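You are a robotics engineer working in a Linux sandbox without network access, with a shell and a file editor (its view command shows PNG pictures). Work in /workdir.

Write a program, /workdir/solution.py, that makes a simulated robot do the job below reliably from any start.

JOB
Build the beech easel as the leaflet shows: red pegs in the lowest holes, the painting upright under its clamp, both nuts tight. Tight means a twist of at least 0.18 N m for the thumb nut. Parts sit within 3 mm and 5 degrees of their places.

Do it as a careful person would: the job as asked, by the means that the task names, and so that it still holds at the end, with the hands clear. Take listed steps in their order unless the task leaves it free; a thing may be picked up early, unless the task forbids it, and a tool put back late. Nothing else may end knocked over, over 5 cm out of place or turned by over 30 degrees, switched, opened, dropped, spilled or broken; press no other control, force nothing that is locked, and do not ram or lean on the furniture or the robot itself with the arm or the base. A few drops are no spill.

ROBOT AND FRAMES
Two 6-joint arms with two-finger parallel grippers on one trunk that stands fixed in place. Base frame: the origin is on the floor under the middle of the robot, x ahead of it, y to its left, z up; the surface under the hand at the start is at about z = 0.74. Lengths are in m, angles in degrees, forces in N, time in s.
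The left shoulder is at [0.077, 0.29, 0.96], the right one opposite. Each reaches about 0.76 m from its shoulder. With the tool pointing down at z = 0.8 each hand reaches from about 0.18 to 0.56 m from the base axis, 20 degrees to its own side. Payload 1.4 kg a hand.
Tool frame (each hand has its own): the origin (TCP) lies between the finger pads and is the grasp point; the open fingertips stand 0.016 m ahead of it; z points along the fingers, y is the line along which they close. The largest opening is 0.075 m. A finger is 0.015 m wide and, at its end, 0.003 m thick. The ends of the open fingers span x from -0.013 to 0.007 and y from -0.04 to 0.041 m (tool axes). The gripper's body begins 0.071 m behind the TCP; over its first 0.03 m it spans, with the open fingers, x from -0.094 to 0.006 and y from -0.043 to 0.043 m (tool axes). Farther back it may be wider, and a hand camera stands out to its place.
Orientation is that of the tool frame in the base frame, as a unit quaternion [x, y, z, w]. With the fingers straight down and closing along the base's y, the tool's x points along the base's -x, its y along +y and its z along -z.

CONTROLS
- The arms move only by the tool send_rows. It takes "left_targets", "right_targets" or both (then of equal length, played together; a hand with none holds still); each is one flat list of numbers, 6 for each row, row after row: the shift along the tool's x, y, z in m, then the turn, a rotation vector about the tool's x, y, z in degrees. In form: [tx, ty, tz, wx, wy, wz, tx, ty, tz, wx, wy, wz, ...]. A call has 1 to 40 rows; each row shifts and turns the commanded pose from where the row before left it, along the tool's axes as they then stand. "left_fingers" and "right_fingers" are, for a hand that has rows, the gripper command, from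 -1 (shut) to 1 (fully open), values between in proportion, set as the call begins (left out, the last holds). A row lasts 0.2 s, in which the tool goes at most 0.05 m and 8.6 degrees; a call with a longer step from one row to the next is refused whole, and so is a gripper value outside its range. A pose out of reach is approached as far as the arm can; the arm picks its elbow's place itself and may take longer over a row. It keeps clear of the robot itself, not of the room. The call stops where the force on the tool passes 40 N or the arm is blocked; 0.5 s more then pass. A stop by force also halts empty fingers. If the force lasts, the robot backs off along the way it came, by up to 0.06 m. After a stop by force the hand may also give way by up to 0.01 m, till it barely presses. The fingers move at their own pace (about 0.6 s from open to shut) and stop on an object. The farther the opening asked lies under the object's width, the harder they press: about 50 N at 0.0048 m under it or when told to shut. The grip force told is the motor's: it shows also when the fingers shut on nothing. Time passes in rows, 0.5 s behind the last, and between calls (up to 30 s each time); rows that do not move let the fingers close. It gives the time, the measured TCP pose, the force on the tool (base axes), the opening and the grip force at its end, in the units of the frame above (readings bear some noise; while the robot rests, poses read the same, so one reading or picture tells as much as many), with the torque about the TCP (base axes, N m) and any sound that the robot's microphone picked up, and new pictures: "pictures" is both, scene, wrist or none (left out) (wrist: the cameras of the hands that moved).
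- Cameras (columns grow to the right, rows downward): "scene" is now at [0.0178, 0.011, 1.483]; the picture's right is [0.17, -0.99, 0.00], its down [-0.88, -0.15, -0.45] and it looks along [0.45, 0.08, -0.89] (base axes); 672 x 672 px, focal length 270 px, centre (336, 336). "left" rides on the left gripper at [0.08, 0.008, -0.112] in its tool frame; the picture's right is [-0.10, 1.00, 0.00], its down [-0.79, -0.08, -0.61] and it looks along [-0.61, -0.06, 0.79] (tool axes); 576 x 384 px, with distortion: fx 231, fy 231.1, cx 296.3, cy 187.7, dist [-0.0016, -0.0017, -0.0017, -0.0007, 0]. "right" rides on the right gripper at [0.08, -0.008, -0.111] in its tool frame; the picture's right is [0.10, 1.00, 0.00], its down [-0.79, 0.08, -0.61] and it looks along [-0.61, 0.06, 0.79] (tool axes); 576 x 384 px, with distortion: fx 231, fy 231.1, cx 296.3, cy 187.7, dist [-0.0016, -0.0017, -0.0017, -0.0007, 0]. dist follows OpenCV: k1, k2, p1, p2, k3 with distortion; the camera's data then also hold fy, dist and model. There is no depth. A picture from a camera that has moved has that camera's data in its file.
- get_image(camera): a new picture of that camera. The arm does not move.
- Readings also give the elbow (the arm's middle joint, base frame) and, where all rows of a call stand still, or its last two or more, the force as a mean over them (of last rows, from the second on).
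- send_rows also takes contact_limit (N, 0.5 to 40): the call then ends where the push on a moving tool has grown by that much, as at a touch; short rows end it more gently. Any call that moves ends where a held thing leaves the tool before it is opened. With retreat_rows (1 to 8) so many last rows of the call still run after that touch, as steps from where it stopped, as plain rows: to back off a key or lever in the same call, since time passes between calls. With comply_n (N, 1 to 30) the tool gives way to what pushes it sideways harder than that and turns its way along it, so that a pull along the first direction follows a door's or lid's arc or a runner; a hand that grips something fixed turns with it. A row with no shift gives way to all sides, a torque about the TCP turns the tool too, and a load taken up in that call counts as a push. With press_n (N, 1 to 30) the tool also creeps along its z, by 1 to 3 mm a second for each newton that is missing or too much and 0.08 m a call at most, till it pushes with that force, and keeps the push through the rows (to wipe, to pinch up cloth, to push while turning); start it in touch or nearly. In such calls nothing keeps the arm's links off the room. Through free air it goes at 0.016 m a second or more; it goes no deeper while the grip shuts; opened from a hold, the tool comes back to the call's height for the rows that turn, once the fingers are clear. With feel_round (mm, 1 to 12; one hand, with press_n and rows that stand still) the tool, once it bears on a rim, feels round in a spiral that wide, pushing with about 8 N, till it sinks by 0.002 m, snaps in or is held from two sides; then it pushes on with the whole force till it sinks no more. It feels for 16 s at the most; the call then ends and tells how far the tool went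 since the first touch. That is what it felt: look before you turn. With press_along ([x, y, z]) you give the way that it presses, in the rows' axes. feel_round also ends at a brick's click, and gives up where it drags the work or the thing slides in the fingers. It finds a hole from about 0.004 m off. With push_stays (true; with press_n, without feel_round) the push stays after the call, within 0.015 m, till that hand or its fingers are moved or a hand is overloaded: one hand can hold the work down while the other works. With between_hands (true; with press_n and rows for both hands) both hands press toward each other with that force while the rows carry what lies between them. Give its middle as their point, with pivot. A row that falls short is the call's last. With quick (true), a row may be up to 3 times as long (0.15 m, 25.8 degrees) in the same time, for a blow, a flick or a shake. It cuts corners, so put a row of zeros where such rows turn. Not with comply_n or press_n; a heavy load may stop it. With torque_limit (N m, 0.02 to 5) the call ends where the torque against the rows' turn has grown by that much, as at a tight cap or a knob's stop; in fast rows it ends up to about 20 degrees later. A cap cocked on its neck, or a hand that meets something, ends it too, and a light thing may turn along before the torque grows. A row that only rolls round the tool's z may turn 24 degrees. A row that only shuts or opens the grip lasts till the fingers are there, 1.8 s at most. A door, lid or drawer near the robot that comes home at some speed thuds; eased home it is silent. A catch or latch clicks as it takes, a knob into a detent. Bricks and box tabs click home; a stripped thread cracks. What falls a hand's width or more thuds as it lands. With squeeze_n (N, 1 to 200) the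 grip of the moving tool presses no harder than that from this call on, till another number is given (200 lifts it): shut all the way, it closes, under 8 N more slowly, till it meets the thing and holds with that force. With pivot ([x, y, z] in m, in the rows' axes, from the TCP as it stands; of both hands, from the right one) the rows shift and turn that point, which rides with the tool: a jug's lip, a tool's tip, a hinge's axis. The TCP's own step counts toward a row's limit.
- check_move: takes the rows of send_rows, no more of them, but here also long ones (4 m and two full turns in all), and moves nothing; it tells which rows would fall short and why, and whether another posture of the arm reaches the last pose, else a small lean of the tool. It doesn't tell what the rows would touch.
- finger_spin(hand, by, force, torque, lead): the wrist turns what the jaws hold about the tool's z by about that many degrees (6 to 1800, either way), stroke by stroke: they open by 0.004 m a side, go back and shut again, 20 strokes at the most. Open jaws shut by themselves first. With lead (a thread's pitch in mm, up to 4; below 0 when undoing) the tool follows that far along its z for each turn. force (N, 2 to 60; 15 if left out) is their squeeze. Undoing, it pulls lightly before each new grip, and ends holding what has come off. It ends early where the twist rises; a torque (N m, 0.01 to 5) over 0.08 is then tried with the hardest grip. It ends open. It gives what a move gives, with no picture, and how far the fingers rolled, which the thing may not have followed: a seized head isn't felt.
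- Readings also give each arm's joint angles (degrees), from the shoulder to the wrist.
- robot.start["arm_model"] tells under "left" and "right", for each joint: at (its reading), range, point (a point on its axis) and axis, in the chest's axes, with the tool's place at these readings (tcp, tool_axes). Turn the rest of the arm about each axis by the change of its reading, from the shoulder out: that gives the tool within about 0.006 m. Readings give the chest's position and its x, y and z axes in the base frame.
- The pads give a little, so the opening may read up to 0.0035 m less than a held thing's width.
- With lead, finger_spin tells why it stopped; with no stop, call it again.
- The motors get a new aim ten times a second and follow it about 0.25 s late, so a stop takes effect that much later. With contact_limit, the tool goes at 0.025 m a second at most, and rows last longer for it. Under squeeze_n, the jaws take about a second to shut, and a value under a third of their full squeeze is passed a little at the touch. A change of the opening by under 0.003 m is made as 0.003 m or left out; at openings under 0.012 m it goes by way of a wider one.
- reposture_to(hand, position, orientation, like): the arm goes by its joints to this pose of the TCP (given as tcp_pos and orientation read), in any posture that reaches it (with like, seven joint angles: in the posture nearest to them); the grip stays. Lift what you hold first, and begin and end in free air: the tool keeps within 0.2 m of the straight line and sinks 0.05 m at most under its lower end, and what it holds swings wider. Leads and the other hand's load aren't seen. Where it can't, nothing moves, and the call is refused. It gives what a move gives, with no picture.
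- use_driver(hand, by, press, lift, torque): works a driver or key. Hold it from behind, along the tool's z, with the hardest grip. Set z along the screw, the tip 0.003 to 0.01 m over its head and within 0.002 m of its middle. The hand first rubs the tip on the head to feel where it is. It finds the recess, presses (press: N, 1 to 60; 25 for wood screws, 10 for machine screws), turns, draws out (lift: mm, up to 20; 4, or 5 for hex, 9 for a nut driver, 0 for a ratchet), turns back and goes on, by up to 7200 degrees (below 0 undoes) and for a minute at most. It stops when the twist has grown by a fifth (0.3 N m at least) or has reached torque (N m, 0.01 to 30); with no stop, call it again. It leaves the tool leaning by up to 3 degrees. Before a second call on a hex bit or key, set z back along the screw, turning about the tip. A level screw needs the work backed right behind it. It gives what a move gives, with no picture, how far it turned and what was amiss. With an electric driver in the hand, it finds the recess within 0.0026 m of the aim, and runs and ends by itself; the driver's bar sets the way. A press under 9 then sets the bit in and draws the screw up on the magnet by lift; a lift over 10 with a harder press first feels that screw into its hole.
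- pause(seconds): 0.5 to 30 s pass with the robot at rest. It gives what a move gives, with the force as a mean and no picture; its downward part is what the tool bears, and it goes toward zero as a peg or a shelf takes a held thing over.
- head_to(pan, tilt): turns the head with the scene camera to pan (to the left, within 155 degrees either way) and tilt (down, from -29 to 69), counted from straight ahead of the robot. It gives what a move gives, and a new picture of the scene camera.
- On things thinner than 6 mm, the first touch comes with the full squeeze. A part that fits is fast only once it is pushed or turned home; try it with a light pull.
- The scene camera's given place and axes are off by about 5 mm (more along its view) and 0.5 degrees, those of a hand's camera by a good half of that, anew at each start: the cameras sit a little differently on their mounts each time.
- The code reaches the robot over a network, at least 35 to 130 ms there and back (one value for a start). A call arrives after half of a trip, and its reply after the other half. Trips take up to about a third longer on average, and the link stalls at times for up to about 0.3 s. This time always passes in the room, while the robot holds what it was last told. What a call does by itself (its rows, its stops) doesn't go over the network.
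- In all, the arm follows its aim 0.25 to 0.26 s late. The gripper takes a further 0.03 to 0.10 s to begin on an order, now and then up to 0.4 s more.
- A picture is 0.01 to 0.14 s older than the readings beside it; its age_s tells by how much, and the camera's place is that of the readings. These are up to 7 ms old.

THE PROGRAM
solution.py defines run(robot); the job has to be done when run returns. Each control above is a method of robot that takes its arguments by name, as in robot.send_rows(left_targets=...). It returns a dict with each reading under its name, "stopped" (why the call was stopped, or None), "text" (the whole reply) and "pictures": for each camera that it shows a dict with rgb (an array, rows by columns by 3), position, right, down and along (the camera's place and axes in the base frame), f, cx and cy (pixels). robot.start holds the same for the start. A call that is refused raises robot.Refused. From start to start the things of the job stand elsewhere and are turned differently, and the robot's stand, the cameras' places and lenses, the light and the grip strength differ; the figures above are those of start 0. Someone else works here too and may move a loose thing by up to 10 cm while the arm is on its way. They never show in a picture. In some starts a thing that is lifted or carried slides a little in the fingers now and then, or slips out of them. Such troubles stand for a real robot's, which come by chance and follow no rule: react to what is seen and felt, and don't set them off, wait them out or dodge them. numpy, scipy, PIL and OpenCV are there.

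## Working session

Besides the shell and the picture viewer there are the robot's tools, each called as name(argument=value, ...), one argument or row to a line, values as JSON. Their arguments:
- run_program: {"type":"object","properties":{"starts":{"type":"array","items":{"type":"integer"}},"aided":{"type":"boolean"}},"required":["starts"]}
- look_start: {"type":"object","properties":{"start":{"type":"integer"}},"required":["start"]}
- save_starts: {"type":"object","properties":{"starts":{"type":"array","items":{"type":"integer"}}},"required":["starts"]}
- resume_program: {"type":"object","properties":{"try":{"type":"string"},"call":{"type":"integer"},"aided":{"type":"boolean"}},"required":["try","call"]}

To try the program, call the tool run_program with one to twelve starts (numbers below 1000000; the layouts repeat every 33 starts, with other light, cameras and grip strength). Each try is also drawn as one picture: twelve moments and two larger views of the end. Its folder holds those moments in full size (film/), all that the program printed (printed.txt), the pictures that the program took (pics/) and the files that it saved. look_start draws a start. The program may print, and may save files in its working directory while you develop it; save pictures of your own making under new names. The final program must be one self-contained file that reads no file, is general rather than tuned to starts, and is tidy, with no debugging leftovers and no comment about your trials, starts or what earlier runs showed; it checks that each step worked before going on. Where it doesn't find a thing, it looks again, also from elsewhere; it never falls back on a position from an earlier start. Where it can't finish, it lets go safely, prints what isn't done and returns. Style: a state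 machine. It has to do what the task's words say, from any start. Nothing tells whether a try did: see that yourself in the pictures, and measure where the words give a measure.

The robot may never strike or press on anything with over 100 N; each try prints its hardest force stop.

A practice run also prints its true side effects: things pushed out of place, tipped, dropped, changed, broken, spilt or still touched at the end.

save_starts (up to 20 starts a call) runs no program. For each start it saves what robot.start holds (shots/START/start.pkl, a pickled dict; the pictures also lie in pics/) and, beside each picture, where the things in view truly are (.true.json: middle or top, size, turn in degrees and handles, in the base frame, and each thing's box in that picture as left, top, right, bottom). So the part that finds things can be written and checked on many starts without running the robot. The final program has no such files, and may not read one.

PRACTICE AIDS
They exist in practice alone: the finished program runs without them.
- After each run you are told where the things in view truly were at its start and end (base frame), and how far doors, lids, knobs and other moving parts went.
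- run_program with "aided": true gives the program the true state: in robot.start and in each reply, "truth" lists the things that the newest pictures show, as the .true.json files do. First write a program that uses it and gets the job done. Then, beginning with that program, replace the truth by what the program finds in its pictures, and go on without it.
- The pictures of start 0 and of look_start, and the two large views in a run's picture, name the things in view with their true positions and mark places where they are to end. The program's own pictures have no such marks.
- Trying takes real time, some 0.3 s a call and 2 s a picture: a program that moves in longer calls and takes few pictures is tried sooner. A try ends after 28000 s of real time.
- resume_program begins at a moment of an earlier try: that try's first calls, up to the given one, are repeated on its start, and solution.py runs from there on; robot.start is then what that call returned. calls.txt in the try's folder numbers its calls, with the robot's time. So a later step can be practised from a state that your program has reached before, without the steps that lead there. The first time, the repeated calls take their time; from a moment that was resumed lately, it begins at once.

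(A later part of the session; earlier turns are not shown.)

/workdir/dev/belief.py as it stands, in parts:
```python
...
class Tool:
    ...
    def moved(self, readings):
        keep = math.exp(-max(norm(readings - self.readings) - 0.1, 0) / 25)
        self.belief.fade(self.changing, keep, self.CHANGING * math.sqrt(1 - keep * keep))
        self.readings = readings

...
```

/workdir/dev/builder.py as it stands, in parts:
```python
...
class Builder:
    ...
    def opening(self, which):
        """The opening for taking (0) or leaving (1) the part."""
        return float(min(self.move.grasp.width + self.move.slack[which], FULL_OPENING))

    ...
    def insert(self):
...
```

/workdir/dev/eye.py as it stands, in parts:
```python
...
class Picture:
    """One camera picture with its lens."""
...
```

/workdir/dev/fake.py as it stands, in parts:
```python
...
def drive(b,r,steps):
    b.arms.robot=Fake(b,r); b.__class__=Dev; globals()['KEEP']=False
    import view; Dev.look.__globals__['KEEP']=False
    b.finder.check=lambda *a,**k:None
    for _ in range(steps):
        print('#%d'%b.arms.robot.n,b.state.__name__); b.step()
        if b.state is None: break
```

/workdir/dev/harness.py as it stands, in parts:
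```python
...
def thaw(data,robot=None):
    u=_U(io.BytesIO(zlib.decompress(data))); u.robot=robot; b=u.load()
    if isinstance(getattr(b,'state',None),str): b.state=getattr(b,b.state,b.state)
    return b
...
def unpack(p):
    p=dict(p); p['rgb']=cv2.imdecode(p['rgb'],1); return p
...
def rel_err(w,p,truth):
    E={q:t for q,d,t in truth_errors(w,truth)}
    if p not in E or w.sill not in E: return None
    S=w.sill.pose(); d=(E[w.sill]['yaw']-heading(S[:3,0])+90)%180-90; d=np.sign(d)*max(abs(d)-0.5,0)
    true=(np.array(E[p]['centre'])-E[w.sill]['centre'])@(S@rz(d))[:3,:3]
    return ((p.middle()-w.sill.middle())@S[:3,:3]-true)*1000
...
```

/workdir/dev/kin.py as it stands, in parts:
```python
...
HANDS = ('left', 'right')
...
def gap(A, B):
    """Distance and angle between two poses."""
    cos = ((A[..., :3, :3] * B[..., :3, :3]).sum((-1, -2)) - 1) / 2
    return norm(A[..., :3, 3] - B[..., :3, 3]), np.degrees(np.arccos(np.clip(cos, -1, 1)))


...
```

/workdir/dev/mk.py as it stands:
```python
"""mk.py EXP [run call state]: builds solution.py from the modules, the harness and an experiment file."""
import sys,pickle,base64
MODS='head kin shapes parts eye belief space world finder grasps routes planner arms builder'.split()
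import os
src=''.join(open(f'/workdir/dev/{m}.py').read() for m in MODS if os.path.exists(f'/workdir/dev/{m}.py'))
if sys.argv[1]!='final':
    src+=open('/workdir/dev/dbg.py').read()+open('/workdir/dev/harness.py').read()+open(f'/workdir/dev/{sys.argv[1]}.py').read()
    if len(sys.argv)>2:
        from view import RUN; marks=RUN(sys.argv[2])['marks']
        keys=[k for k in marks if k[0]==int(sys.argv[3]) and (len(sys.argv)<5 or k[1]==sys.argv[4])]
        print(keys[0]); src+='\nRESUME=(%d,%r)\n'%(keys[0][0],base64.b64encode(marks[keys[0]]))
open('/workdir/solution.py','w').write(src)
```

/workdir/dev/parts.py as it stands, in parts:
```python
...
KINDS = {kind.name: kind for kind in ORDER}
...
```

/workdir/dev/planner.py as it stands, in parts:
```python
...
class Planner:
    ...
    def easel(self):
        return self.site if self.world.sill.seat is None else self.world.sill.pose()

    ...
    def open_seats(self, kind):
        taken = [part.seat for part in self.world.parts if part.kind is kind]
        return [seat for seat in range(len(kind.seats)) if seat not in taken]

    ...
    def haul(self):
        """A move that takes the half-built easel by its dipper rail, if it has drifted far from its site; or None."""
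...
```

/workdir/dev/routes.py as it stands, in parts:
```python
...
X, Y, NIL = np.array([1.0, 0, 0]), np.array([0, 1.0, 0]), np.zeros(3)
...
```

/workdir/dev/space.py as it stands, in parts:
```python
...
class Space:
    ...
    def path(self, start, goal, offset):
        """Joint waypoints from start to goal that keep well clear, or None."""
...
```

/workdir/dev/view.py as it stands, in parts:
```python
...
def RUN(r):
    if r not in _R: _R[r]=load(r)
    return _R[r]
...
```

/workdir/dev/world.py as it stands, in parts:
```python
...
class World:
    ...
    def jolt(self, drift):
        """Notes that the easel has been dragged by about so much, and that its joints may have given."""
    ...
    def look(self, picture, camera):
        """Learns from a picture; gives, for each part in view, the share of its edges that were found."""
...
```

```bash
cat > /tmp/t23.py <<'E'
import sys; sys.path.insert(0,'/workdir/dev')
from view import *
for s in sys.argv[1:]:
    r='048_start'+s; row=[]; w=None
    for L in RUN(r)['looks']:
        if L[1]=='scene': continue
        b=thaw(L[2]); m=b.move
        if not m or m.part.kind.name!='painting' or not m.part.found: continue
        held=m.part.parent is b.world.tools[m.hand]
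        if not held:
            w=None; continue
        if w is None:
            w=b.world; p=m.part; row.append('|')
        else:
            for h in HANDS:
                w.tools[h].moved(b.world.tools[h].readings); w.opening[h]=b.world.opening[h]
            if m.tried: w.jolt(NIL)
        sup=w.look(Picture(unpack(L[3])),L[1]); e=rel_err(w,p,L[4]) if L[4] and w.sill.seat is not None else None
        row.append('%d%s:%.2f%s'%(L[0],'' if L[1]==m.hand else 'o',sup.get(p,-1),'' if e is None else '(%.1f,%.1f,%.1f)'%tuple(e)))
    print(s,' '.join(row),flush=True)
E
cd /workdir/dev; (python3 /tmp/t23.py 45 46 50 54 > /tmp/o1 &  python3 /tmp/t23.py 33 38 51 53 > /tmp/o2; wait); cat /tmp/o1 /tmp/o2
```

```text
45 | 546:0.81(-2.6,1.0,0.1) 547:0.57(-3.5,1.3,-2.6) | 565:0.72(-1.2,-2.4,-0.2) 567:0.73(-3.1,4.5,-1.6) | 581:0.54(-1.7,-2.0,1.1) 582:0.66(-5.4,4.6,3.4) | 596:0.74(-2.8,1.1,-0.7) 598:0.94(1.6,-0.5,-1.4) 600o:0.46(-1.0,-0.1,0.4) 602:0.71(-0.7,-0.7,-0.3) 603o:0.63(-1.0,0.1,0.2) 605:0.72(-1.1,-0.6,0.1) 606o:0.64(-1.3,0.3,0.4) 608:0.75(-0.1,-0.4,0.5) 609o:0.42(-0.3,0.3,0.8) 610:0.64(-1.1,-0.4,0.8) 611o:0.45(-0.9,0.2,0.9)
46 | 668:0.92(-6.1,0.6,0.1) 669:0.71(-3.8,-3.7,1.7) | 680:0.26(-10.9,-29.8,0.2) 681:0.11(-25.1,1.5,-2.3) 683o:0.18(-24.7,1.4,-2.2) 685:0.44(-25.2,1.8,-2.5) 686o:0.23(-25.5,2.9,-2.4) 690:0.29(-24.9,1.8,-2.5) 691o:0.23(-25.1,2.3,-2.4) 696:0.22(-25.7,0.9,-2.9) 697o:0.25(-15.5,3.1,0.1) 700:0.44(-14.6,2.3,0.2) 701o:0.10(-13.4,2.8,-5.9) 706:0.38(-12.8,2.6,-5.7) 707o:0.56(-11.5,2.1,-2.4) 713:0.59(-12.7,0.1,-2.8) 714o:0.59(-16.9,2.7,-5.6) 717o:0.69(-16.7,2.3,-7.5) 719:0.56(-15.4,2.5,-9.4) 720o:0.59(-22.1,3.6,-13.6) 725:0.38(-21.4,0.2,-15.8) 726o:0.59(-22.8,2.3,-19.3) 731:0.08(-23.3,2.2,-21.8) 732o:0.60(-26.9,4.6,-24.7) 735:0.49(-28.7,-0.4,-27.1) 736o:0.08(-25.8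,2.5,-27.0) 741:0.29(-27.9,1.9,-27.3) 742o:0.06(-23.5,3.4,-27.2) 748:0.22(-25.1,2.1,-27.5) 749o:0.45(-25.9,3.7,-31.5) 751o:0.60(-27.2,5.1,-34.8) 753:0.38(-28.9,-1.0,-30.9) 754o:0.58(-25.5,2.3,-33.3) 759:0.20(-27.4,2.0,-32.0) 760o:0.45(-26.4,5.3,-30.5) 766:0.20(-22.2,0.2,-33.8) 767o:0.59(-38.0,5.7,-42.6) 770:0.03(-42.1,2.4,-40.9) 771o:0.46(-39.7,3.6,-40.5) 776:0.09(-39.9,1.1,-40.2) 777o:0.45(-38.2,3.6,-40.8) 783:0.19(-40.9,0.1,-43.1) 784o:0.67(-39.2,6.2,-45.0) 789:0.20(-42.5,7.1,-46.2) 790:0.12(-13.3,247.7,-19.7) 793:0.14(-16.3,205.1,-41.0)
50 | 633:0.50(0.3,0.9,-1.1) 634:0.40(0.2,5.1,3.7) | 647:0.62(-2.0,-1.7,3.6) 648:0.68(-1.3,-0.1,2.8) 650o:0.51(0.3,0.2,0.4) 652:0.69(1.0,1.2,-0.4) 653o:0.70(-0.0,0.4,0.1) 655:0.69(0.7,1.0,-0.0) 656o:0.72(-0.2,0.2,0.1) 658:0.46(0.4,0.9,0.8) 659o:0.49(-0.3,-0.2,1.1) 660:0.49(-0.7,0.0,0.6) 661o:0.49(-0.2,-0.9,0.7)
54 | 504:0.78(1.6,2.9,1.1) 505:0.79(-0.3,2.7,0.4) | 517:0.72(0.3,2.5,-0.4) 519:0.92(1.4,-0.1,-0.1) 521o:0.49(-0.8,-0.7,-0.3) 523:0.84(0.7,0.4,-0.5) 524o:0.64(-0.5,1.1,-0.3) 526:0.83(0.0,-0.7,-0.2) 527o:0.69(-0.4,-0.4,0.3) 531:0.75(-0.1,-0.7,-0.2) 532o:0.48(-0.1,-1.6,0.6) 533:0.71(-0.0,-0.5,0.4) 534o:0.47(0.0,-0.8,0.6)
33 | 522:0.90(1.5,2.2,2.9) 524:0.89(-1.6,2.1,-0.8) | 538:0.58(-1.5,0.2,-0.1) 540:0.96(0.3,-0.4,0.1) 542o:0.47(0.1,-0.7,0.7) 544:0.71(-0.0,-0.1,-0.4) 545o:0.70(-0.3,-0.2,0.1) 547:0.77(-0.4,0.2,0.1) 548o:0.70(-0.2,0.5,0.3) 550:0.75(-0.4,-0.4,0.9) 551o:0.57(-0.1,-0.3,1.1) 552:0.80(-0.9,-0.3,0.6) 553o:0.49(-0.7,-0.5,0.6)
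38 | 613:0.83(-2.2,0.8,0.9) 614:0.95(-1.4,0.6,0.7) | 626:0.64(-2.8,-0.8,-0.0) 628:0.92(5.6,0.8,-2.5) 630o:0.51(1.1,0.5,-0.1) 632:0.74(2.0,1.1,-1.1) 633o:0.74(1.3,0.2,0.1) 638:0.77(1.3,-0.4,0.3) 639o:0.65(0.9,-0.7,0.5) 645:0.72(2.5,0.2,0.3) 646o:0.52(1.8,-0.7,0.4) 647:0.49(0.8,0.0,0.5) 648o:0.55(0.8,-0.7,0.5)
51 | 634:0.90(0.3,2.3,0.2) 635:0.68(-0.2,1.4,0.4) | 648:0.64(-0.7,1.1,0.2) 650:0.85(1.0,-0.4,-0.8) 651o:0.50(-1.1,0.7,0.1) 653:0.80(-0.8,0.2,-0.1) 654o:0.72(-1.3,1.5,0.1) 659:0.76(-1.2,0.5,-0.1) 660o:0.60(-1.1,0.4,0.7) 662:0.79(-1.5,-0.3,0.6) 663o:0.52(-1.2,-0.1,0.6) 664:0.65(-1.3,-0.4,0.7) 665o:0.53(-0.9,-0.4,0.7)
53 | 517:0.94(-1.2,3.1,0.7) 518:0.87(-0.3,2.1,1.3) | 530:0.82(-0.4,1.0,1.5) 531:0.81(0.8,-0.2,-0.2) 533o:0.54(-0.1,0.0,0.4) 535:0.54(0.1,0.1,0.4) 536o:0.70(0.3,0.6,0.7) 541:0.67(-0.3,-0.6,0.7) 542o:0.73(-0.1,0.2,0.9) 548:0.79(-0.1,0.2,0.3) 549o:0.49(-0.2,0.3,0.6) 550:0.57(-0.4,-0.0,0.7) 551o:0.64(4.8,0.2,1.2)
```

```bash
cd /workdir/dev; cat fake.py; sed -n 1,557p planner.py | grep -n "def \|^class " ; grep -n "hauls\|hauled\|may_go_home" planner.py builder.py
```

```text
"""A kinematic stand-in for the robot: only for catching Python errors in new states."""
from view import *
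class Fake:
    class Refused(Exception): pass
    def __init__(s,b,r):
        s.b=b; s.n=0; L=RUN(r); s.pic={l[1]:unpack(l[3]) for l in L['looks'][:40]}; s.last=dict([l[3] for l in L['log'] if 'left_wrist_force' in l[3]][-1]); s.last['truth']=None
        for p in s.pic.values(): p['rgb']=p['rgb']*0+128
        s.q={h:b.world.tools[h].readings.copy() for h in HANDS}; s.open=dict(b.world.opening)
    def __getattr__(s,name):
        def f(**kw):
            s.n+=1; r=dict(s.last,stopped=None,text='',pictures=s.pic)
            for h in HANDS:
                if h+'_targets' in kw: s.q[h]=s.b.arms.aim[h]-Arms.SAG
                if h+'_fingers' in kw:
                    m=s.b.move; s.open[h]=max((kw[h+'_fingers']+1)*0.0375,m.grasp.width if m and m.hand==h else 0)
                T=fk(h,s.q[h]); r[h+'_tcp_pos']=T[:3,3]; r[h+'_orientation']=Rotation.from_matrix(T[:3,:3]).as_quat(); r[h+'_joint angles']=np.insert(s.q[h],2,0); r[h+'_opening']=s.open[h]
            return r
        return f
def drive(b,r,steps):
    b.arms.robot=Fake(b,r); b.__class__=Dev; globals()['KEEP']=False
    import view; Dev.look.__globals__['KEEP']=False
    b.finder.check=lambda *a,**k:None
    for _ in range(steps):
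        print('#%d'%b.arms.robot.n,b.state.__name__); b.step()
        if b.state is None: break
5:class Move:
35:def cheapest(moves):
39:def parked(hand):
44:def lookouts(hand):
51:def risk(cost):
56:def best_few(cost, count, within=3.0):
62:class Planner:
70:    def __init__(self, world):
73:    def easel(self):
76:    def offset(self, hand):
79:    def loose(self, kind=None):
82:    def open_seats(self, kind):
86:    def obstacles(self, without=()):
94:    def obstacles_then(self, kind, without=()):
103:    def room(self, hand, poses, width, obstacles, slacks=SLACKS):
115:    def ways(self, T, grasps):
120:    def swings(self, part, grasps):
132:    def picks(self, part, hand, obstacles):
151:    def arm_cost(self, kind, seat, hand, easel, poses):
159:    def fits(self, kind, up, seat, hand, obstacles, count=200):
173:    def pokes(self, kind, seat, hand, obstacles):
185:    def choose_site(self):
213:    def fetch_cost(self, kind, hand):
218:    def rough_fit(self, kind, seat, hand, sites):
224:    def rough_poke(self, seat, hand, sites):
229:    def tabled(hand, sites, poses, costs):
245:    def site_cost(self, fetch):
255:    def may_go_home(self, distance, angle):
261:    def way_home(self, hand):
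267:    def haul(self):
288:    def vantage(self, hand, points, busy, blind):
302:        def sharpness(eye):
320:    def next_move(self, kind):
341:    def intrudes(self, part):
354:    def ideal(self, part):
364:    def swept(hand, poses):
367:    def clear(self, balls, kept):
372:    def unblock(self, part):
383:    def direct(self, part):
398:    def free_places(self, part, up, avoid=None):
416:    def put_down(self, move):
428:    def onward(self, part, places, obstacles):
445:    def aside(self, part, avoid=None):
486:    def tip(self, part):
512:    def poke(self, part):
521:    def brace(self, hand, x, busy):
534:    def rake(self, part):
planner.py:9:    one that lies on the wrong side is let go tilted, so that it tips over; a hauled one takes the easel along.
planner.py:21:    hauled: bool = False
planner.py:71:        self.world, self.site, self.failed, self.hauls = world, None, [], 0
planner.py:255:    def may_go_home(self, distance, angle):
planner.py:265:        return home if self.may_go_home(0.008, 3) and reach_cost(hand, line(now, home, 0.01), self.offset(hand)) < 8 else None
planner.py:270:        if not (rail.sure and self.hauls < 4 and self.open_seats(KINDS['ledge']) and self.may_go_home(0.025, 7)):
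planner.py:281:                move = Move(total[k], rail, hand, grasps[some[k]], (slack[k], slack[k]), SAME, rail.nominal, rail.seat, hauled=True)
planner.py:283:        self.hauls += bool(moves)
builder.py:236:        if move.hauled:
```

```bash
cd /workdir/dev; sed -n 1,132p planner.py; sed -n 253,340p planner.py
```

```text
# ---------------------------------------------------------------- what to move next, and how

@dataclass
class Move:
    """One part taken by one hand and put in a seat (target in the easel's frame) or on the table.

    The closing fingers turn the part by `swing`. A part that is out of reach is raked nearer instead;
    one that lies on the wrong side is let go tilted, so that it tips over; a hauled one takes the easel along.
    """
    cost: float
    part: Part
    hand: str
    grasp: Grasps
    slack: tuple
    swing: np.ndarray
    target: np.ndarray
    seat: int = None
    raked: bool = False
    tipped: bool = False
    hauled: bool = False
    origin: np.ndarray = None
    watched: bool = False
    braced: bool = False
    misses: int = 0
    retakes: int = 0
    strokes: int = 0
    turned: float = 0.0
    loaded: int = 0
    tight: bool = False
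    tried: list = field(default_factory=list)
    shunned: list = field(default_factory=list)


def cheapest(moves):
    return min(filter(None, moves), key=lambda move: move.cost, default=None)


def parked(hand):
    side = SIDE[hand]
    return ik(hand, at(SHOULDER[hand] * [1, 1, 0]) @ rz(70 * side) @ shift(0.24, 0, 1.0) @ DOWN)


def lookouts(hand):
    """Joint angles from which a hand's camera sees a good piece of the table."""
    poses = [at(SHOULDER[hand] * [1, 1, 0]) @ rz(azimuth * SIDE[hand]) @ shift(radius, 0, 0.92) @ ry(pitch) @ DOWN
             for radius, pitch in ((0.27, 8), (0.42, -5)) for azimuth in (-45, -15, 15, 40)]
    return ik(hand, np.array(poses + [poses[2] @ rz(90 * SIDE[hand])]))


def risk(cost):
    """One step that is very hard weighs more than several that are somewhat hard."""
    return cost + 0.05 * np.square(cost)


def best_few(cost, count, within=3.0):
    """Some of the cheap options, the cheapest first."""
    order = np.argsort(cost)[:(cost < cost.min(initial=1e6) + within).sum()]
    return order[np.unique((np.linspace(0, 1, count) ** 2 * (len(order) - 1)).astype(int))] if len(order) else order


class Planner:
    FOOTPRINT = np.array([[[-100, 100], [-14, 14], [0, 60]], [[-85, 85], [-123, 30], [0, 60]],
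                          [[-26, 26], [-169, -123], [0, 60]]]) * MM
    SLACKS = np.array([0.028, 0.016, 0.009])
    ELBOW_ROOM = 0.03
    LIFT = 0.035
    DETOUR, DEAD_END = 1.5, 30.0

    def __init__(self, world):
        self.world, self.site, self.failed, self.hauls = world, None, [], 0

    def easel(self):
        return self.site if self.world.sill.seat is None else self.world.sill.pose()

    def offset(self, hand):
        return self.world.tools[hand].offset()

    def loose(self, kind=None):
        return [part for part in self.world.parts if part.loose() and kind in (None, part.kind)]

    def open_seats(self, kind):
        taken = [part.seat for part in self.world.parts if part.kind is kind]
        return [seat for seat in range(len(kind.seats)) if seat not in taken]

    def obstacles(self, without=()):
        obstacles = Obstacles()
        obstacles.boxes += self.world.furniture.boxes
        for part in self.world.parts:
            if part.found and part not in without and not isinstance(part.parent, Tool):
                obstacles.add_part(part.kind, part.pose(), part)
        return obstacles

    def obstacles_then(self, kind, without=()):
        """The obstacles as they will be when it is the turn of a kind of part."""
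        earlier = ORDER[:ORDER.index(kind)]
        obstacles = self.obstacles([part for part in self.loose() if part.kind in earlier] + list(without))
        for other in earlier:
            for seat in self.open_seats(other):
                obstacles.add_part(other, self.easel() @ other.seats[seat])
        return obstacles

    def room(self, hand, poses, width, obstacles, slacks=SLACKS):
        """The cost of the room that arm and hand have along some ways (n, k, 4, 4), and the best opening."""
        q, other = ik(hand, poses), whole_arm(OTHER[hand], parked(OTHER[hand]))
        cost = np.full((len(slacks), len(poses)), np.inf)
        for k, w in itertools.product(range(len(slacks)), np.unique(width)):
            which = (width == w) & (cost.min(0) > 0.3 * k)
            if which.any():
                space = Space(hand, min(w + slacks[k], FULL_OPENING), obstacles, other=other)
                room = space.clearance(q[which].reshape(-1, 6), 2.0).reshape(which.sum(), -1).min(1)
                cost[k, which] = room_cost(room) + 0.3 * k
        return cost.min(0), slacks[cost.argmin(0)]

    def ways(self, T, grasps):
        """The tool's poses on the way to a part on the table, at it, and lifted."""
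        grip = T @ grasps.poses
        return np.stack([grip @ shift(z=-grasps.overlap - 0.012), grip, shift(z=self.LIFT) @ grip], -3)

    def swings(self, part, grasps):
        """The turns (in its frame) that a part may make as it is gripped, with their costs: none first, then some."""
        kind, T = part.kind, part.pose()
        if kind.round and abs(T[2, 2]) > 0.5:
            yield kind.spins[:, None] @ np.tile(SAME, (len(grasps.cost), 1, 1)), 0.0
            return
        others, balls = self.obstacles([part]), part_balls(kind, 0.02)
        for angles in ([0], [-10, 10], [-20, 20], [-35, 35])[:4 if kind.name == 'peg' else 3]:
            poses = about((T @ grasps.poses)[:, :3, 3], rz(np.array(angles))[:, None]) @ T
            room = others.clearance(carried(poses.reshape(-1, 4, 4), balls)).reshape(poses.shape[:2]) if any(angles) else FAR
            yield inv(T) @ poses, np.where(room > 0.003, angles[-1] / 4, np.inf)

    def picks(self, part, hand, obstacles):
        return total

    def may_go_home(self, distance, angle):
        """Whether the easel has drifted from its site by more than so much, and the site is free."""
        area = Obstacles().add(self.site, self.FOOTPRINT)
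        room = min([FAR] + [area.clearance(carried(part.pose()[None], part_balls(part.kind)))[0] for part in self.loose()])
        return (np.array(gap(self.site, self.easel())) > (distance, angle)).any() and room > 0.012

    def way_home(self, hand):
        """The tool's pose that takes the easel, held by a part, back to its site; None if that is needless or not free."""
        now = self.world.tools[hand].pose()
        home = self.site @ inv(self.easel()) @ now
        return home if self.may_go_home(0.008, 3) and reach_cost(hand, line(now, home, 0.01), self.offset(hand)) < 8 else None

    def haul(self):
        """A move that takes the half-built easel by its dipper rail, if it has drifted far from its site; or None."""
        rail, moves = next(part for part in self.world.parts if part.kind.name == 'dipper rail'), []
        if not (rail.sure and self.hauls < 4 and self.open_seats(KINDS['ledge']) and self.may_go_home(0.025, 7)):
            return None
        grasps = grasps_of(rail.kind.name, upward_axis(rail.pose()))
        grip = rail.pose() @ grasps.poses
        ways = np.stack([grip @ shift(z=-grasps.overlap - 0.012), grip, self.site @ inv(self.easel()) @ grip], 1)
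        for hand in HANDS:
            cost = grasps.cost + reach_cost(hand, ways, self.offset(hand))
            some = best_few(cost, 60, 6.0)
            if len(some):
                room, slack = self.room(hand, ways[some, :2], grasps.width[some], self.obstacles(), self.SLACKS[1:])
                total, k = cost[some] + room, (cost[some] + room).argmin()
                move = Move(total[k], rail, hand, grasps[some[k]], (slack[k], slack[k]), SAME, rail.nominal, rail.seat, hauled=True)
                moves += [move] * int(move.cost < 10)
        self.hauls += bool(moves)
        return cheapest(moves)

    # -------- where the free hand looks on from

    def vantage(self, hand, points, busy, blind):
        """Joint angles from which a hand's camera sees some points well, and from another side than the other does.

        Along `blind`, if that is a direction, the other camera tells nothing.
        """
        world = self.world
        azimuth, elevation, away, roll = [a.ravel() for a in np.meshgrid(
            np.arange(0, 360, 12.0), (12, 24, 36, 50), (0.17, 0.2, 0.24, 0.29, 0.35, 0.42), (-70, -35, 0, 35, 70))]
        eyes = at(points.mean(0)) @ rz(azimuth) @ rx(90 + elevation) @ shift(z=-away) @ rz(roll) @ rx(-18)
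        q = ik(hand, eyes @ inv(world.cameras[hand].local()))
        keep = joint_margin(q - self.offset(hand)) > 5
        q, eyes = q[keep], eyes[keep, :3, 3]
        things = [thing[:2] for thing in world.scenery()]

        def sharpness(eye):
            sight = points - eye
            clear = cast(things, eye, unit(sight))[0] > norm(sight) - 0.002
            on_way = eye + sight[:, None] * np.linspace(0, 1, 12)[:, None]
            clear &= Space.apart(np.pad(on_way, ((0, 0), (0, 0), (0, 1))), limbs) > 0.01
            across = np.eye(3) - 0.98 * unit(sight)[:, :, None] * unit(sight)[:, None]
            return across * (np.where(clear, 1, 0.15) / np.square(norm(sight)))[:, None, None]

        limbs = arm_balls(link_frames(OTHER[hand], world.tools[OTHER[hand]].angles()))
        sighted = np.eye(3) - 0.95 * np.outer(blind, blind)
        first = sighted @ sharpness(world.cameras[OTHER[hand]].pose()[:3, 3]) @ sighted
        free = Space(hand, world.opening[hand], self.obstacles(), other=busy).clearance(q) > 0.022
        doubt = [np.trace(np.linalg.inv(first + sharpness(eye)), axis1=1, axis2=2).sum()
                 * (1 + (norm(eye - world.cameras[hand].pose()[:3, 3]) < 0.06)) for eye in eyes[free]]
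        return q[free][np.argmin(doubt)] if doubt else None

    # -------- the next move

    def next_move(self, kind):
        """The next move toward filling a seat of this kind, or None."""
        for part in filter(self.intrudes, self.loose()):
            move = self.aside(part) or self.unblock(part)
            if move:
                return move
        parts = self.loose(kind)
        for part in filter(Part.overturned, parts):
            move = self.tip(part) or self.unblock(part)
            if move:
                return move
        ideal, balls = min((self.ideal(part) for part in parts), key=lambda option: option[0])
        direct = cheapest(map(self.direct, parts))
        if direct and direct.cost < ideal + 2 * self.DETOUR:
            return direct
        move = cheapest([direct] + [self.aside(part) for part in parts])
        if not move or move.cost > ideal + 4 * self.DETOUR:
            cleared = self.clear(balls, parts)
            move = cleared or (move if move and move.cost < self.DEAD_END else cheapest(map(self.unblock, parts)) or move)
        return move
```

```bash
cd /workdir/dev; cat > /tmp/t24.py <<'E'
import sys; sys.path.insert(0,'/workdir/dev')
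from fake import *
import time
for s in sys.argv[1:]:
    r='048_start'+s; M=RUN(r)['marks']
    for k in M:
        if k[1]!='choose': continue
        b=thaw(M[k]); b.planner.hauls=0
        if b.planner.site is None or not b.planner.open_seats(KINDS['ledge']): continue
        t=time.time(); m=b.planner.haul()
        d=gap(b.planner.easel(),b.planner.site)
        if m or d[0]>0.02 or d[1]>6: print(s,k,'drift %.0f mm %.1f deg'%(d[0]*1e3,d[1]),m and (m.hand,round(m.cost,1)),'%.1fs'%(time.time()-t),flush=True)
E
(python3 /tmp/t24.py 33 37 38 40 45 46 > /tmp/o1 2>&1 & python3 /tmp/t24.py 47 48 50 51 53 54 > /tmp/o2 2>&1; wait); cat /tmp/o1 /tmp/o2; ls /workdir/runs | tail -14
```

```text
33 (198, 'choose') drift 31 mm 0.8 deg None 0.0s
33 (211, 'choose') drift 31 mm 0.8 deg None 0.0s
37 (443, 'choose') drift 15 mm 15.9 deg ('right', np.float64(1.5)) 0.2s
37 (457, 'choose') drift 15 mm 15.9 deg ('right', np.float64(1.5)) 0.1s
37 (491, 'choose') drift 15 mm 15.7 deg ('right', np.float64(1.5)) 0.1s
37 (506, 'choose') drift 15 mm 15.8 deg ('right', np.float64(1.5)) 0.1s
37 (520, 'choose') drift 15 mm 15.7 deg ('right', np.float64(1.5)) 0.1s
37 (531, 'choose') drift 15 mm 15.7 deg ('right', np.float64(1.5)) 0.1s
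37 (542, 'choose') drift 15 mm 15.7 deg ('right', np.float64(1.5)) 0.1s
37 (553, 'choose') drift 15 mm 15.7 deg ('right', np.float64(1.5)) 0.1s
37 (556, 'choose') drift 15 mm 15.7 deg ('right', np.float64(1.5)) 0.1s
37 (557, 'choose') drift 15 mm 15.7 deg ('right', np.float64(1.5)) 0.1s
37 (558, 'choose') drift 15 mm 15.7 deg ('right', np.float64(1.5)) 0.1s
37 (559, 'choose') drift 15 mm 15.7 deg ('right', np.float64(1.5)) 0.1s
37 (560, 'choose') drift 15 mm 15.7 deg ('right', np.float64(1.5)) 0.1s
Traceback (most recent call last):
  File "/tmp/t24.py", line 5, in <module>
    r='048_start'+s; M=RUN(r)['marks']
                       ~~~^^^
  File "/workdir/dev/view.py", line 7, in RUN
    if r not in _R: _R[r]=load(r)
                          ~~~~^^^
  File "/workdir/dev/harness.py", line 151, in load
    out=dict(marks={},looks=[],log=[]); f=open(d+'log.stream','rb')
                                          ~~~~^^^^^^^^^^^^^^^^^^^^^
FileNotFoundError: [Errno 2] No such file or directory: '/workdir/runs/048_start40/log.stream'
50 (234, 'choose') drift 21 mm 0.6 deg None 0.0s
51 (271, 'choose') drift 37 mm 5.3 deg None 0.0s
51 (274, 'choose') drift 37 mm 5.3 deg None 0.0s
51 (285, 'choose') drift 37 mm 5.3 deg None 0.0s
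51 (490, 'choose') drift 31 mm 7.1 deg ('right', np.float64(1.5)) 0.2s
51 (501, 'choose') drift 32 mm 7.7 deg ('right', np.float64(1.5)) 0.1s
51 (513, 'choose') drift 30 mm 7.6 deg ('right', np.float64(1.5)) 0.1s
51 (566, 'choose') drift 33 mm 6.6 deg ('right', np.float64(1.5)) 0.1s
53 (152, 'choose') drift 23 mm 1.3 deg None 0.0s
046_start9
047_start40
048_start33
048_start37
048_start38
048_start45
048_start46
048_start47
048_start48
048_start50
048_start51
048_start53
048_start54
048_start56
```

```bash
cd /workdir/dev; cat > /tmp/t25.py <<'E'
import sys; sys.path.insert(0,'/workdir/dev')
from fake import *
r,call,state,steps=sys.argv[1:5]
b=thaw(RUN(r)['marks'][(int(call),state)]); b.planner.hauls=0
if len(sys.argv)>5: exec(sys.argv[5])
drive(b,r,int(steps))
E
(python3 /tmp/t25.py 048_start37 443 choose 8 2>&1 | tail -30) ; python3 - <<'E'
import sys; sys.path.insert(0,'/workdir/dev')
from view import *
for s in (45,48):
    print(s,[k for k in RUN('048_start%d'%s)['marks'] if k[1] in ('tend','brace','recover')])
E
```

```text
#0 choose
#2 approach
  look#3 sill:0.00 foot:0.00 foot:0.00 dipp:0.00 upri:0.00 upri:0.00 ledg:0.00 clam:0.00 nut:0.00 nut:0.00 
  look#4 sill:0.00 foot:0.00 foot:0.00 dipp:0.00 upri:0.00 ledg:0.00 clam:0.00 nut:0.00 nut:0.00 
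#4 take
  settle 1.7 0.1 [-0.  -0.   0.  -0.1  0.  -0. ]
  settle 3.1 0.6 [-0.1  0.   0.2  0.2  0.5 -0. ]
#8 drag
  look#10 sill:0.00 foot:0.00 foot:0.00 dipp:0.00 upri:0.00 clam:0.00 nut:0.00 nut:0.00 
#10 release
  look#13 sill:0.00 foot:0.00 foot:0.00 dipp:0.00 upri:0.00 ledg:0.00 clam:0.00 nut:0.00 nut:0.00 
#13 check
#13 retake
  settle 1.3 0.4 [-0.1  0.1 -0.   0.2  0.3 -0.1]
  settle 2.9 0.2 [-0.1 -0.1  0.  -0.1  0.   0.1]
  look#18 sill:0.00 foot:0.00 foot:0.00 dipp:0.00 upri:0.00 clam:0.00 nut:0.00 nut:0.00 
#18 slide
45 [(655, 'tend'), (710, 'recover'), (718, 'recover'), (719, 'recover'), (720, 'recover'), (721, 'recover'), (722, 'recover')]
48 [(580, 'tend'), (631, 'tend'), (643, 'tend'), (663, 'recover'), (813, 'tend'), (824, 'tend'), (827, 'brace'), (841, 'tend'), (856, 'tend'), (859, 'brace'), (919, 'recover'), (922, 'recover'), (983, 'recover'), (986, 'recover'), (1032, 'recover')]
```

```bash
cd /workdir/dev; (python3 /tmp/t25.py 048_start45 655 tend 5 2>&1 | grep -v "look#\|settle" | tail -12; echo; python3 /tmp/t25.py 048_start48 824 tend 5 2>&1 | grep -v "look#\|settle" | tail -12; echo ) > /tmp/o1 & (python3 /tmp/t25.py 048_start45 710 recover 4 2>&1 | grep -v "look#\|settle" | tail -12; echo;  python3 /tmp/t25.py 048_start48 663 recover 4 2>&1 | grep -v "look#\|settle" | tail -12; echo; python3 /tmp/t25.py 048_start48 919 recover 4 2>&1 | grep -v "look#\|settle" | tail -12) > /tmp/o2; wait; cat /tmp/o1 /tmp/o2; python3 mk.py e12; cat e12.py e1.py
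```

```text
#0 tend
#7 poke
   poke #9 tip [-0.1 -5.6  0.3] out 0.7  F [-0.  1.  1.]
   poke #11 tip [-1.   1.4  0.5] out 0.0  F [-0.  1.  1.]
#13 choose
#14 approach
#17 take

#0 tend
#2 brace
  eye2#5 sill:0.00 foot:0.00 foot:0.00 upri:0.00 upri:0.00 ledg:0.00 pain:0.00 clam:0.00 
  eye2#6 sill:0.00 foot:0.00 foot:0.00 upri:0.00 upri:0.00 ledg:0.00 pain:0.00 clam:0.00 
#8 poke
   poke #10 tip [-0.1 -8.2  0.2] out 3.2 BRACED F [-1.  0. -2.]
   poke #12 tip [ 1.8 13.6 15.5] out 0.0 BRACED F [-1.  0. -2.]
#16 choose
#16 tend

  find right head:LOST nut:LOST
  find left head:LOST nut:LOST
  find right head:LOST nut:LOST
  find left head:LOST nut:LOST
  find left head:LOST nut:LOST
  find left head:LOST nut:LOST
  find left head:LOST nut:LOST
  find left head:LOST nut:LOST
  find left head:LOST nut:LOST
  find left head:LOST nut:LOST
Trouble: the head rail is not to be seen.
#30 recover

  find right nut:LOST
  find right nut:LOST
  find left nut:LOST
  find left nut:LOST
  find left nut:LOST
  find left nut:LOST
  find left nut:LOST
  find left nut:LOST
  find left nut:LOST
  find left nut:LOST
  find left nut:LOST
Trouble: the nut is not to be seen.

#0 recover
#3 put_down
Trouble: the right arm cannot reach there.
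#3 recover
#4 put_down
class E(Dev):
    TROUBLES=5; MAXTIME=5400; MAXCALLS=25
def run(robot): launch(robot,E)
class E(Dev):
    TROUBLES=6; MAXTIME=6600; MAXCALLS=2400
def run(robot): launch(robot,E)
```

```bash
cd /workdir/dev; cat arms.py; grep -n "Trouble\|#91[0-9]\|#92[0-9]" ../runs/048_start48/out.txt | cut -c1-200 | head -40
```

```text
# ---------------------------------------------------------------- moving the arms
# Moves are planned in true joint angles. The aim that is sent leads each joint by what its friction holds it back.

def eased(count):
    share = np.arange(1, count + 1) / count
    return share - 0.8 * np.sin(2 * math.pi * share) / (2 * math.pi)


def within(axes, shift_mm, turn_degrees):
    """A tolerance along and about the axes of a pose."""
    return np.kron(np.eye(2), axes[:3, :3].T) / spread(shift_mm, turn_degrees)[:, None]


class Arms:
    ROW = np.array([0.046, 8.0])
    SAG = np.array([0.0, -0.13, -0.17, 0.0, 0.0, 0.0])
    SCATTER = np.array([0.11, 0.28, 0.24, 0.11, 0.08, 0.08])
    LEAST_STEP = np.array([0.18, 0.5, 0.4, 0.13, 0.11, 0.11])
    STIFFNESS = np.array([50.0, 60.0, 80.0, 20.0, 10.0, 10.0])

    def __init__(self, robot, world):
        self.robot, self.world = robot, world
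        self.aim = {hand: world.tools[hand].readings for hand in HANDS}
        self.learned = {hand: np.zeros((2, 6)) for hand in HANDS}

    def call(self, control, **arguments):
        try:
            reply = getattr(self.robot, control)(**arguments)
        except self.robot.Refused as refusal:
            raise Trouble(f'{control} was refused: {refusal}') from refusal
        self.world.read(reply)
        return reply

    def readings(self, hand):
        return self.world.tools[hand].readings

    def send(self, hand, aims, opening=None, pictures='none', **options):
        """Plays aims (in the readings' angles) as rows and gives the last reply."""
        poses = [fk(hand, self.aim[hand])]
        for aim in np.clip(aims, LIMITS[:, 0] + 0.7, LIMITS[:, 1] - 0.7):
            for count in itertools.count(1):
                P = fk(hand, np.linspace(self.aim[hand], aim, count + 1))
                if (np.transpose(gap(P[:-1], P[1:])) <= self.ROW).all():
                    break
            poses += list(P[1:])
            self.aim[hand] = aim
        rows = twist(np.array(poses[:-1]), np.array(poses[1:])) * np.repeat([1, math.degrees(1)], 3)
        if opening is not None:
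            options[hand + '_fingers'] = float(np.clip(2 * opening / FULL_OPENING - 1, -1, 1))
        for first in range(0, len(rows), 40):
            options[hand + '_targets'] = np.round(rows[first:first + 40], 9).ravel().tolist()
            reply = self.call('send_rows', pictures=pictures if first + 40 >= len(rows) else 'none', **options)
            if reply['stopped'] or 'out of reach' in reply['text']:
                self.aim[hand] = self.readings(hand)
                raise Trouble(f'the {hand} arm stopped: {reply["stopped"] or "out of reach"}')
        return reply

    @staticmethod
    def friction(q):
        return np.array([0.5, 1.15 + 0.96 * math.sin(math.radians(q[1])), 1.05, 1.22, 1.14, 0.82])

    def lead(self, hand, way):
        """The aims that take the joints through true angles; where they end, and which way each moved last."""
        way = np.asarray(way) - self.world.tools[hand].offset()
        if not (np.abs(way - np.clip(way, *LIMITS.T)) < 3).all():
            raise Trouble(f'the {hand} arm cannot reach there')
        place, sense, aims = self.readings(hand), np.zeros(6, int), []
        self.learned[hand] *= math.exp(-norm(way[-1] - place) / 80)
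        for q in way:
            moves = np.abs(q - place) > 0.1
            sense, place = np.where(moves, np.sign(q - place).astype(int), sense), np.where(moves, q, place)
            aims.append(place + self.SAG + sense * (self.friction(q) + self.learned[hand][sense.clip(0), range(6)]))
        return aims, place, sense

    def follow(self, hand, way, rest=2, learn=True, **options):
        """Goes through true joint angles, one set a row, and rests there."""
        start, learned, (aims, place, sense) = self.readings(hand), self.learned[hand], self.lead(hand, way)
        reply = self.send(hand, aims + [aims[-1]] * rest + [place + self.SAG], **options)
        if learn:
            short = sense * (place - self.readings(hand))
            learned[sense.clip(0), range(6)] += np.where(np.abs(self.readings(hand) - start) > 0.15, 0.6, 0.4) * short
            np.clip(learned, -0.5 * self.friction(place), 0.8 * self.friction(place), out=learned)
        return reply

    def levers(self, hand, point):
        """What one degree of each joint does at a point that rides with the tool, as twists (6x6)."""
        J = joint_twists(hand, self.world.tools[hand].angles())
        J[:3] += np.cross(J[3:].T, point).T
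        return J * math.radians(1)

    def nudge(self, hand, pose, tolerance, point):
        """The small move of a few joints that best brings the tool to a pose, or None if there is no gain.

        The tolerance is a matrix that turns an error (a twist about the point, in the base's axes) into a cost.
        """
        tool = self.world.tools[hand]
        J = tolerance @ self.levers(hand, point)
        wanted = tolerance @ twist(SAME, inv(at(point)) @ pose @ inv(tool.pose()) @ at(point))
        options = [(wanted @ wanted - 1.0, None)]
        for count in range(1, 7):
            for joints in map(list, itertools.combinations(range(6), count)):
                change = np.zeros(6)
                change[joints] = np.linalg.lstsq(J[:, joints], wanted, rcond=None)[0]
                change = np.sign(change) * np.maximum(np.abs(change), self.LEAST_STEP)
                cost = np.square(J @ change - wanted).sum() + np.square(J * self.SCATTER)[:, joints].sum()
                options.append((cost, change))
        return min(options, key=lambda option: option[0])[1]

    def settle(self, hand, pose, tolerance, point=None, tries=4, **options):
        """Nudges the tool toward a pose until it is near enough, or so many times."""
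        tool = self.world.tools[hand]
        for _ in range(tries):
            if gap(tool.pose(), pose)[1] > 3.5:
                self.glide(hand, pose, stride=0.003, swing=1.2, learn=False, **options)
                continue
            change = self.nudge(hand, pose, tolerance, pose[:3, 3] if point is None else point)
            if change is None:
                break
            count = math.ceil(np.abs(change).max() / 0.8)
            self.follow(hand, tool.angles() + np.outer(steps(0, count, 1)[1:] / count, change), rest=3, **options)

    def dip(self, hand, point, depth, **options):
        """Lowers a point that rides with the tool by turning the shoulder alone."""
        change = np.eye(6)[1] * -depth / self.levers(hand, point)[2, 1]
        way = self.world.tools[hand].angles() + np.outer(steps(0, 1, 0.2)[1:], change)
        return self.follow(hand, way, rest=3, learn=False, **options)

    def glide(self, hand, *poses, stride=0.02, swing=6.0, **options):
        """Goes straight through true tool poses."""
        ends = (self.world.tools[hand].pose(),) + poses
        return self.follow(hand, ik(hand, np.vstack([line(A, B, stride, swing) for A, B in zip(ends, ends[1:])])), **options)

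    def beyond(self, hand, q, force, point=None):
        """By how much the joints have to aim beyond their places to push with a force at a point or the TCP."""
        point = fk(hand, q)[:3, 3] if point is None else point
        return np.degrees(np.r_[force, np.cross(point, force)] @ joint_twists(hand, q) / self.STIFFNESS)

    def lean(self, hand, pose, point, force, **options):
        """Goes straight to a pose and on by as much as it takes to push with a force at a point."""
        tool = self.world.tools[hand]
        way = ik(hand, line(tool.pose(), pose, min(max(gap(tool.pose(), pose)[0] / 4, 0.001), 0.005), 1.0))
        return self.follow(hand, way + self.beyond(hand, tool.angles(), force, point) * eased(len(way))[:, None], learn=False, **options)

    def wipe(self, hand, way, point, press, along, beyond_goal):
        """Goes a way while bearing on a rim, then pushes along it ever harder until the point is at its goal.

        If the point has not dropped by then, the shoulder sinks while the other joints keep pushing.
        """
        q, down = way[-1], -np.sign(self.levers(hand, point)[2, 1])
        bearing = self.beyond(hand, q, -press * UP, point)
        self.send(hand, self.lead(hand, way)[0] + bearing * np.minimum(np.arange(len(way)) / 4, 1)[:, None])
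        for _ in range(9):
            if beyond_goal() @ along > -0.5 * MM:
                break
            self.send(hand, [self.aim[hand] + self.beyond(hand, q, 0.8 * along, point)])
        if beyond_goal()[2] > -2.5 * MM:
            sunk = self.readings(hand) + self.SAG + bearing + down * (self.friction(q) + 0.2)
            self.send(hand, np.linspace(self.aim[hand], np.where(np.arange(6) == 1, sunk, self.aim[hand]), 4)[1:])

    def travel(self, hand, space, goal, **options):
        """Goes round the obstacles to true joint angles, more slowly with a part in the hand."""
        tool, pace = self.world.tools[hand], self.ROW * ((0.5, 0.85) if self.world.held(hand) else (1, 1))
        path = space.path(tool.angles(), goal, tool.offset()) if np.isfinite(goal).all() else None
        if path is None:
            raise Trouble(f'no free way for the {hand} arm')
        way = []
        for a, b in zip(path, path[1:]):
            P = fk(hand, np.linspace(a, b, 11))
            length = np.sum(gap(P[:-1], P[1:]), axis=1) / pace
            way += list(a + (b - a) * eased(int(1.8 * length.max()) + 2)[:, None])
        return self.follow(hand, way, **options)

    def relax(self, hand, **options):
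        """Stops pushing: the aim comes back to where the joints are."""
        return self.send(hand, np.linspace(self.aim[hand], self.readings(hand) + self.SAG, 4)[1:], **options)

    def grip(self, hand, opening, **options):
        return self.send(hand, [self.aim[hand]] * 2, opening, **options)

    def rebase(self, hand):
        """Makes the aim exactly known again, unless the arms are too close together for that."""
        aim = self.readings(hand) + self.SAG
        T = fk(hand, aim)
        with contextlib.suppress(Trouble):
            self.call('reposture_to', hand=hand, position=T[:3, 3].tolist(),
                      orientation=Rotation.from_matrix(T[:3, :3]).as_quat().tolist(), like=np.insert(aim, 2, 0).tolist())
            self.aim[hand] = aim
668:Trouble: the right arm stopped: stopped in row 5 (right hand): the held thing left the tool; the commanded pose is now the measured one.
847:   #911 r1 0 0 12.2 / 0 0 0  at 0.2 0.2 10.7 / -1.1 -1.1 0.8  F -0 0 0
848:   #912 r1 0 0 4 / 0 0 0  at 0.6 0.1 3.4 / -1.8 -0.4 0.8  F 2 1 1
849:  look#913 pain:0.34 nut:0.58 err [ 1.4  0.3 -8.1] sill [-20.  23.   1.]
850:  eye2#914 nut:0.15 err [-0.7 -3.7 -4. ] sill [-18.  23.   1.]
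851:   #914 r1 SEEN h=4.3  at -22.7 -5.5 4.3 / 4 -2.9 -12.2  F 0 1 1
852:#914 2406s withdraw nut right seat 1
853:#915 2412s offer nut right seat 1
854:#915 2412s look_on nut right seat 1
855:  eye2#916 upri:0.01 upri:0.02 ledg:0.01 pain:0.10 clam:0.01 head:0.14 nut:0.13 nut:0.16 err [-0.5 -3.4 -6.2] sill [-18.  23.   1.]
856:#916 2417s align nut right seat 1
857:  look#918 nut:0.60 err [ 1.  0. -8.] sill [ 0. 31.  1.]
858:  eye2#919 upri:0.02 upri:0.00 ledg:0.00 pain:0.02 clam:0.14 head:0.03 nut:0.01 nut:0.07 err [ 1.  0. -8.] sill [ 0. 31.  1.]
859:#919 2425s insert nut right seat 1
860:Trouble: the right arm cannot reach there.
861:#919 2425s recover nut right seat 1
862:#922 2442s put_down nut right seat 1
863:Trouble: the right arm cannot reach there.
864:#922 2442s recover nut right seat 1
865:#923 2443s put_down nut right seat 1
866:#923 2443s lay nut right seat None
867:  look#924 nut:0.68 err [51.1 11.2 -9.3] sill [ 0. 31.  1.]
868:#925 2452s release nut right seat None
869:  look#928 nut:0.78 err [54.   9.3 -0.2] sill [ 0. 32.  1.]
870:#928 2456s choose 
871:#928 2456s approach nut right seat 1
872:  look#929 nut:0.82 err [53.6  9.4 -0.2] sill [ 1. 32.  1.]
924:Trouble: the right arm cannot reach there.
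927:Trouble: the right arm cannot reach there.
971:Trouble: the nut is not on its stud.
991:Trouble: the right arm stopped: stopped in row 11 (right hand): the held thing left the tool; the commanded pose is now the measured one.
```

```bash
cd /workdir/dev; sed -n 790,846p ../runs/048_start48/out.txt | cut -c1-190; cat finder.py | sed -n 1,306p | grep -n "def \|^class "
```

```text
   poke #835 tip [-0.4 -7.1 -0.3] out 1.0 BRACED F [ 1. -0. -0.]
  look#837 peg:0.38 head:0.00 err [ 0.8 -4.5 -0.6] sill [-6.  0.  1.]
   poke #837 tip [-0.4  0.9  2.6] out 2.6 BRACED F [ 0. -5. -1.]
  look#839 upri:0.37 clam:0.37 err [-1.5  2.5  0.4] sill [-5. -3.  1.]
#841 2200s choose 
#841 2200s tend peg right seat 0
  look#846 peg:0.32 err [-2.5 -2.7  1. ] sill [-8.  0.  1.]
#847 2227s poke peg right seat 1
  look#848 peg:0.18 err [-2.4 -2.6  1. ] sill [-8.  1.  1.]
   poke #852 tip [  0.9 -14.    0.8] out 8.4  F [-0.  1. -1.]
  look#854 peg:0.22 err [0.7 1.4 0.1] sill [-8.  1.  1.]
   poke #854 tip [-1.  -3.2  2. ] out 0.0  F [ 1. -2. -1.]
  look#856 peg:0.34 err [-0.3 -1.9  1. ] sill [-8.  1.  1.]
#856 2249s choose 
#856 2249s tend peg right seat 1
  look#858 peg:0.31 err [-0.6 -2.   1.1] sill [-8.  1.  1.]
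#859 2256s brace peg right seat 1
  eye2#862  err [-0.6 -2.   1. ] sill [-7.  0.  1.]
  eye2#863 ledg:0.21 err [-0.6 -1.9  0.9] sill [-7.  0.  1.]
#865 2279s poke peg right seat 1
  look#866 peg:0.34 err [-0.5 -0.7  1. ] sill [-7.  1.  1.]
   poke #869 tip [ 0.3 -8.8 -0.2] out 2.9 BRACED F [ 1. -0.  1.]
  look#871 peg:0.27 err [-0.3  0.8 -0. ] sill [-8.  1.  1.]
   poke #871 tip [-4.4  1.1  6.1] out 0.0 BRACED F [ 1. -6.  0.]
  look#873 peg:0.33 err [-0.8 -1.6 -0. ] sill [-8.  1.  1.]
#875 2304s choose 
#877 2315s approach nut right seat 1
  look#878 nut:0.78 err [94.6 41.9 -0.2] sill [-22.  24.   1.]
  look#879 nut:0.76 err [94.9 41.9 -0.2] sill [-22.  24.   1.]
#879 2324s take nut right seat 1
  settle 2.9 0.6 [-0.4  0.2 -0.3 -0.   0.2  0. ]
  look#883 nut:0.65 err [96.  41.5 -0.5] sill [-22.  24.   1.]
#883 2331s offer nut right seat 1
  look#884 upri:0.06 upri:0.09 clam:0.03 head:0.03 nut:0.58 nut:0.00 err [32.1 -4.1 -3.4] sill [-22.  23.   1.]
#884 2337s look_on nut right seat 1
  eye2#886 dipp:0.00 upri:0.39 upri:0.20 ledg:0.21 pain:0.39 clam:0.38 head:0.18 err [31.7 -4.  -4.1] sill [-23.  24.   1.]
#886 2349s align nut right seat 1
  look#888 upri:0.07 upri:0.00 ledg:0.06 pain:0.14 clam:0.03 head:0.00 nut:0.50 nut:0.00 err [34.  -6.2 -4. ] sill [-23.  24.   1.]
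  eye2#889 dipp:0.16 err [37.5 -5.2  0.4] sill [-24.  24.   1.]
#889 2356s insert nut right seat 1
   #891 r0 0 0 12.2 / 0 0 0  at -0.4 0.2 10.5 / -0.3 1.5 -0.1  F 1 1 1
  look#892 upri:0.01 upri:0.00 ledg:0.09 pain:0.21 clam:0.06 head:0.03 nut:0.48 nut:0.00 err [37.2 -5.7  0.3] sill [-24.  24.   1.]
  eye2#893 dipp:0.15 nut:0.48 err [36.3 -5.4 -1.8] sill [-24.  24.   1.]
   #895 r0 0 0 12.2 / 0 0 0  at -0.1 -0.2 10.7 / -0.5 1 1.6  F 0 -0 -0
   #896 r0 0 0 4 / 0 0 0  at -0.2 -0 7.7 / -0.7 1.3 1.6  F -2 -2 -2
  look#897 upri:0.03 upri:0.31 ledg:0.14 pain:0.12 clam:0.06 head:0.11 nut:0.52 nut:0.07 err [24.8 -4.  -3.4] sill [-24.  24.   1.]
  eye2#898 nut:0.44 err [25.6 -6.1 -1.2] sill [-25.  25.   1.]
   #898 r0 SEEN h=9.1  at -10.8 -0.5 9.1 / 0.2 2.6 1.7  F -2 -3 -1
#898 2374s withdraw nut right seat 1
#899 2381s offer nut right seat 1
#899 2381s align nut right seat 1
  look#901 upri:0.01 upri:0.06 ledg:0.15 pain:0.10 clam:0.04 head:0.08 nut:0.53 nut:0.04 err [25.9 -4.5 -1.2] sill [-25.  25.   1.]
  eye2#902  err [26.4 -4.5 -0.9] sill [-25.  25.   1.]
#902 2384s insert nut right seat 1
   #906 r1 0 0 12.2 / 0 0 0  at 0.1 0 14.1 / 0.5 0.3 2.1  F 0 1 -0
  look#907 upri:0.06 upri:0.18 ledg:0.21 clam:0.20 head:0.07 nut:0.29 err [20.4 -2.9 -1. ] sill [-25.  25.   1.]
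  eye2#908 nut:0.16 err [20.3  2.1 -4.1] sill [-25.  25.   1.]
19:def ways_up(kind):
33:def probes_of(name, up):
50:def distance_to(mask):
54:def hull_of(mask):
59:class TopView:
62:    def __init__(self, picture, camera, things, balls, table):
90:    def shade(self, brightness):
99:    def cells(self, points):
104:    def render(self, shape, T):
113:    def like(self, surface):
122:    def score(self, probes, places, count=None):
124:        def lookup(surface, points):
137:    def proposals(self, kind, up):
164:    def paint(self, kind, T):
171:    def centred(self, kind, T):
182:    def rate(self, kind, T):
194:    def turned_round(self, kind, T):
202:    def cover(self, kind, T):
209:class Finder:
213:    def __init__(self, world):
216:    def view(self, picture, camera, without=()):
222:    def check(self, picture, camera, parts, strict=False):
232:    def review(self, picture, camera, part):
248:    def lost(self):
251:    def find(self, picture, camera):
271:    def possible(self, kind, T):
276:    def map_table(self, picture):
299:    def add_obstacle(self, view, free, row, column):
```

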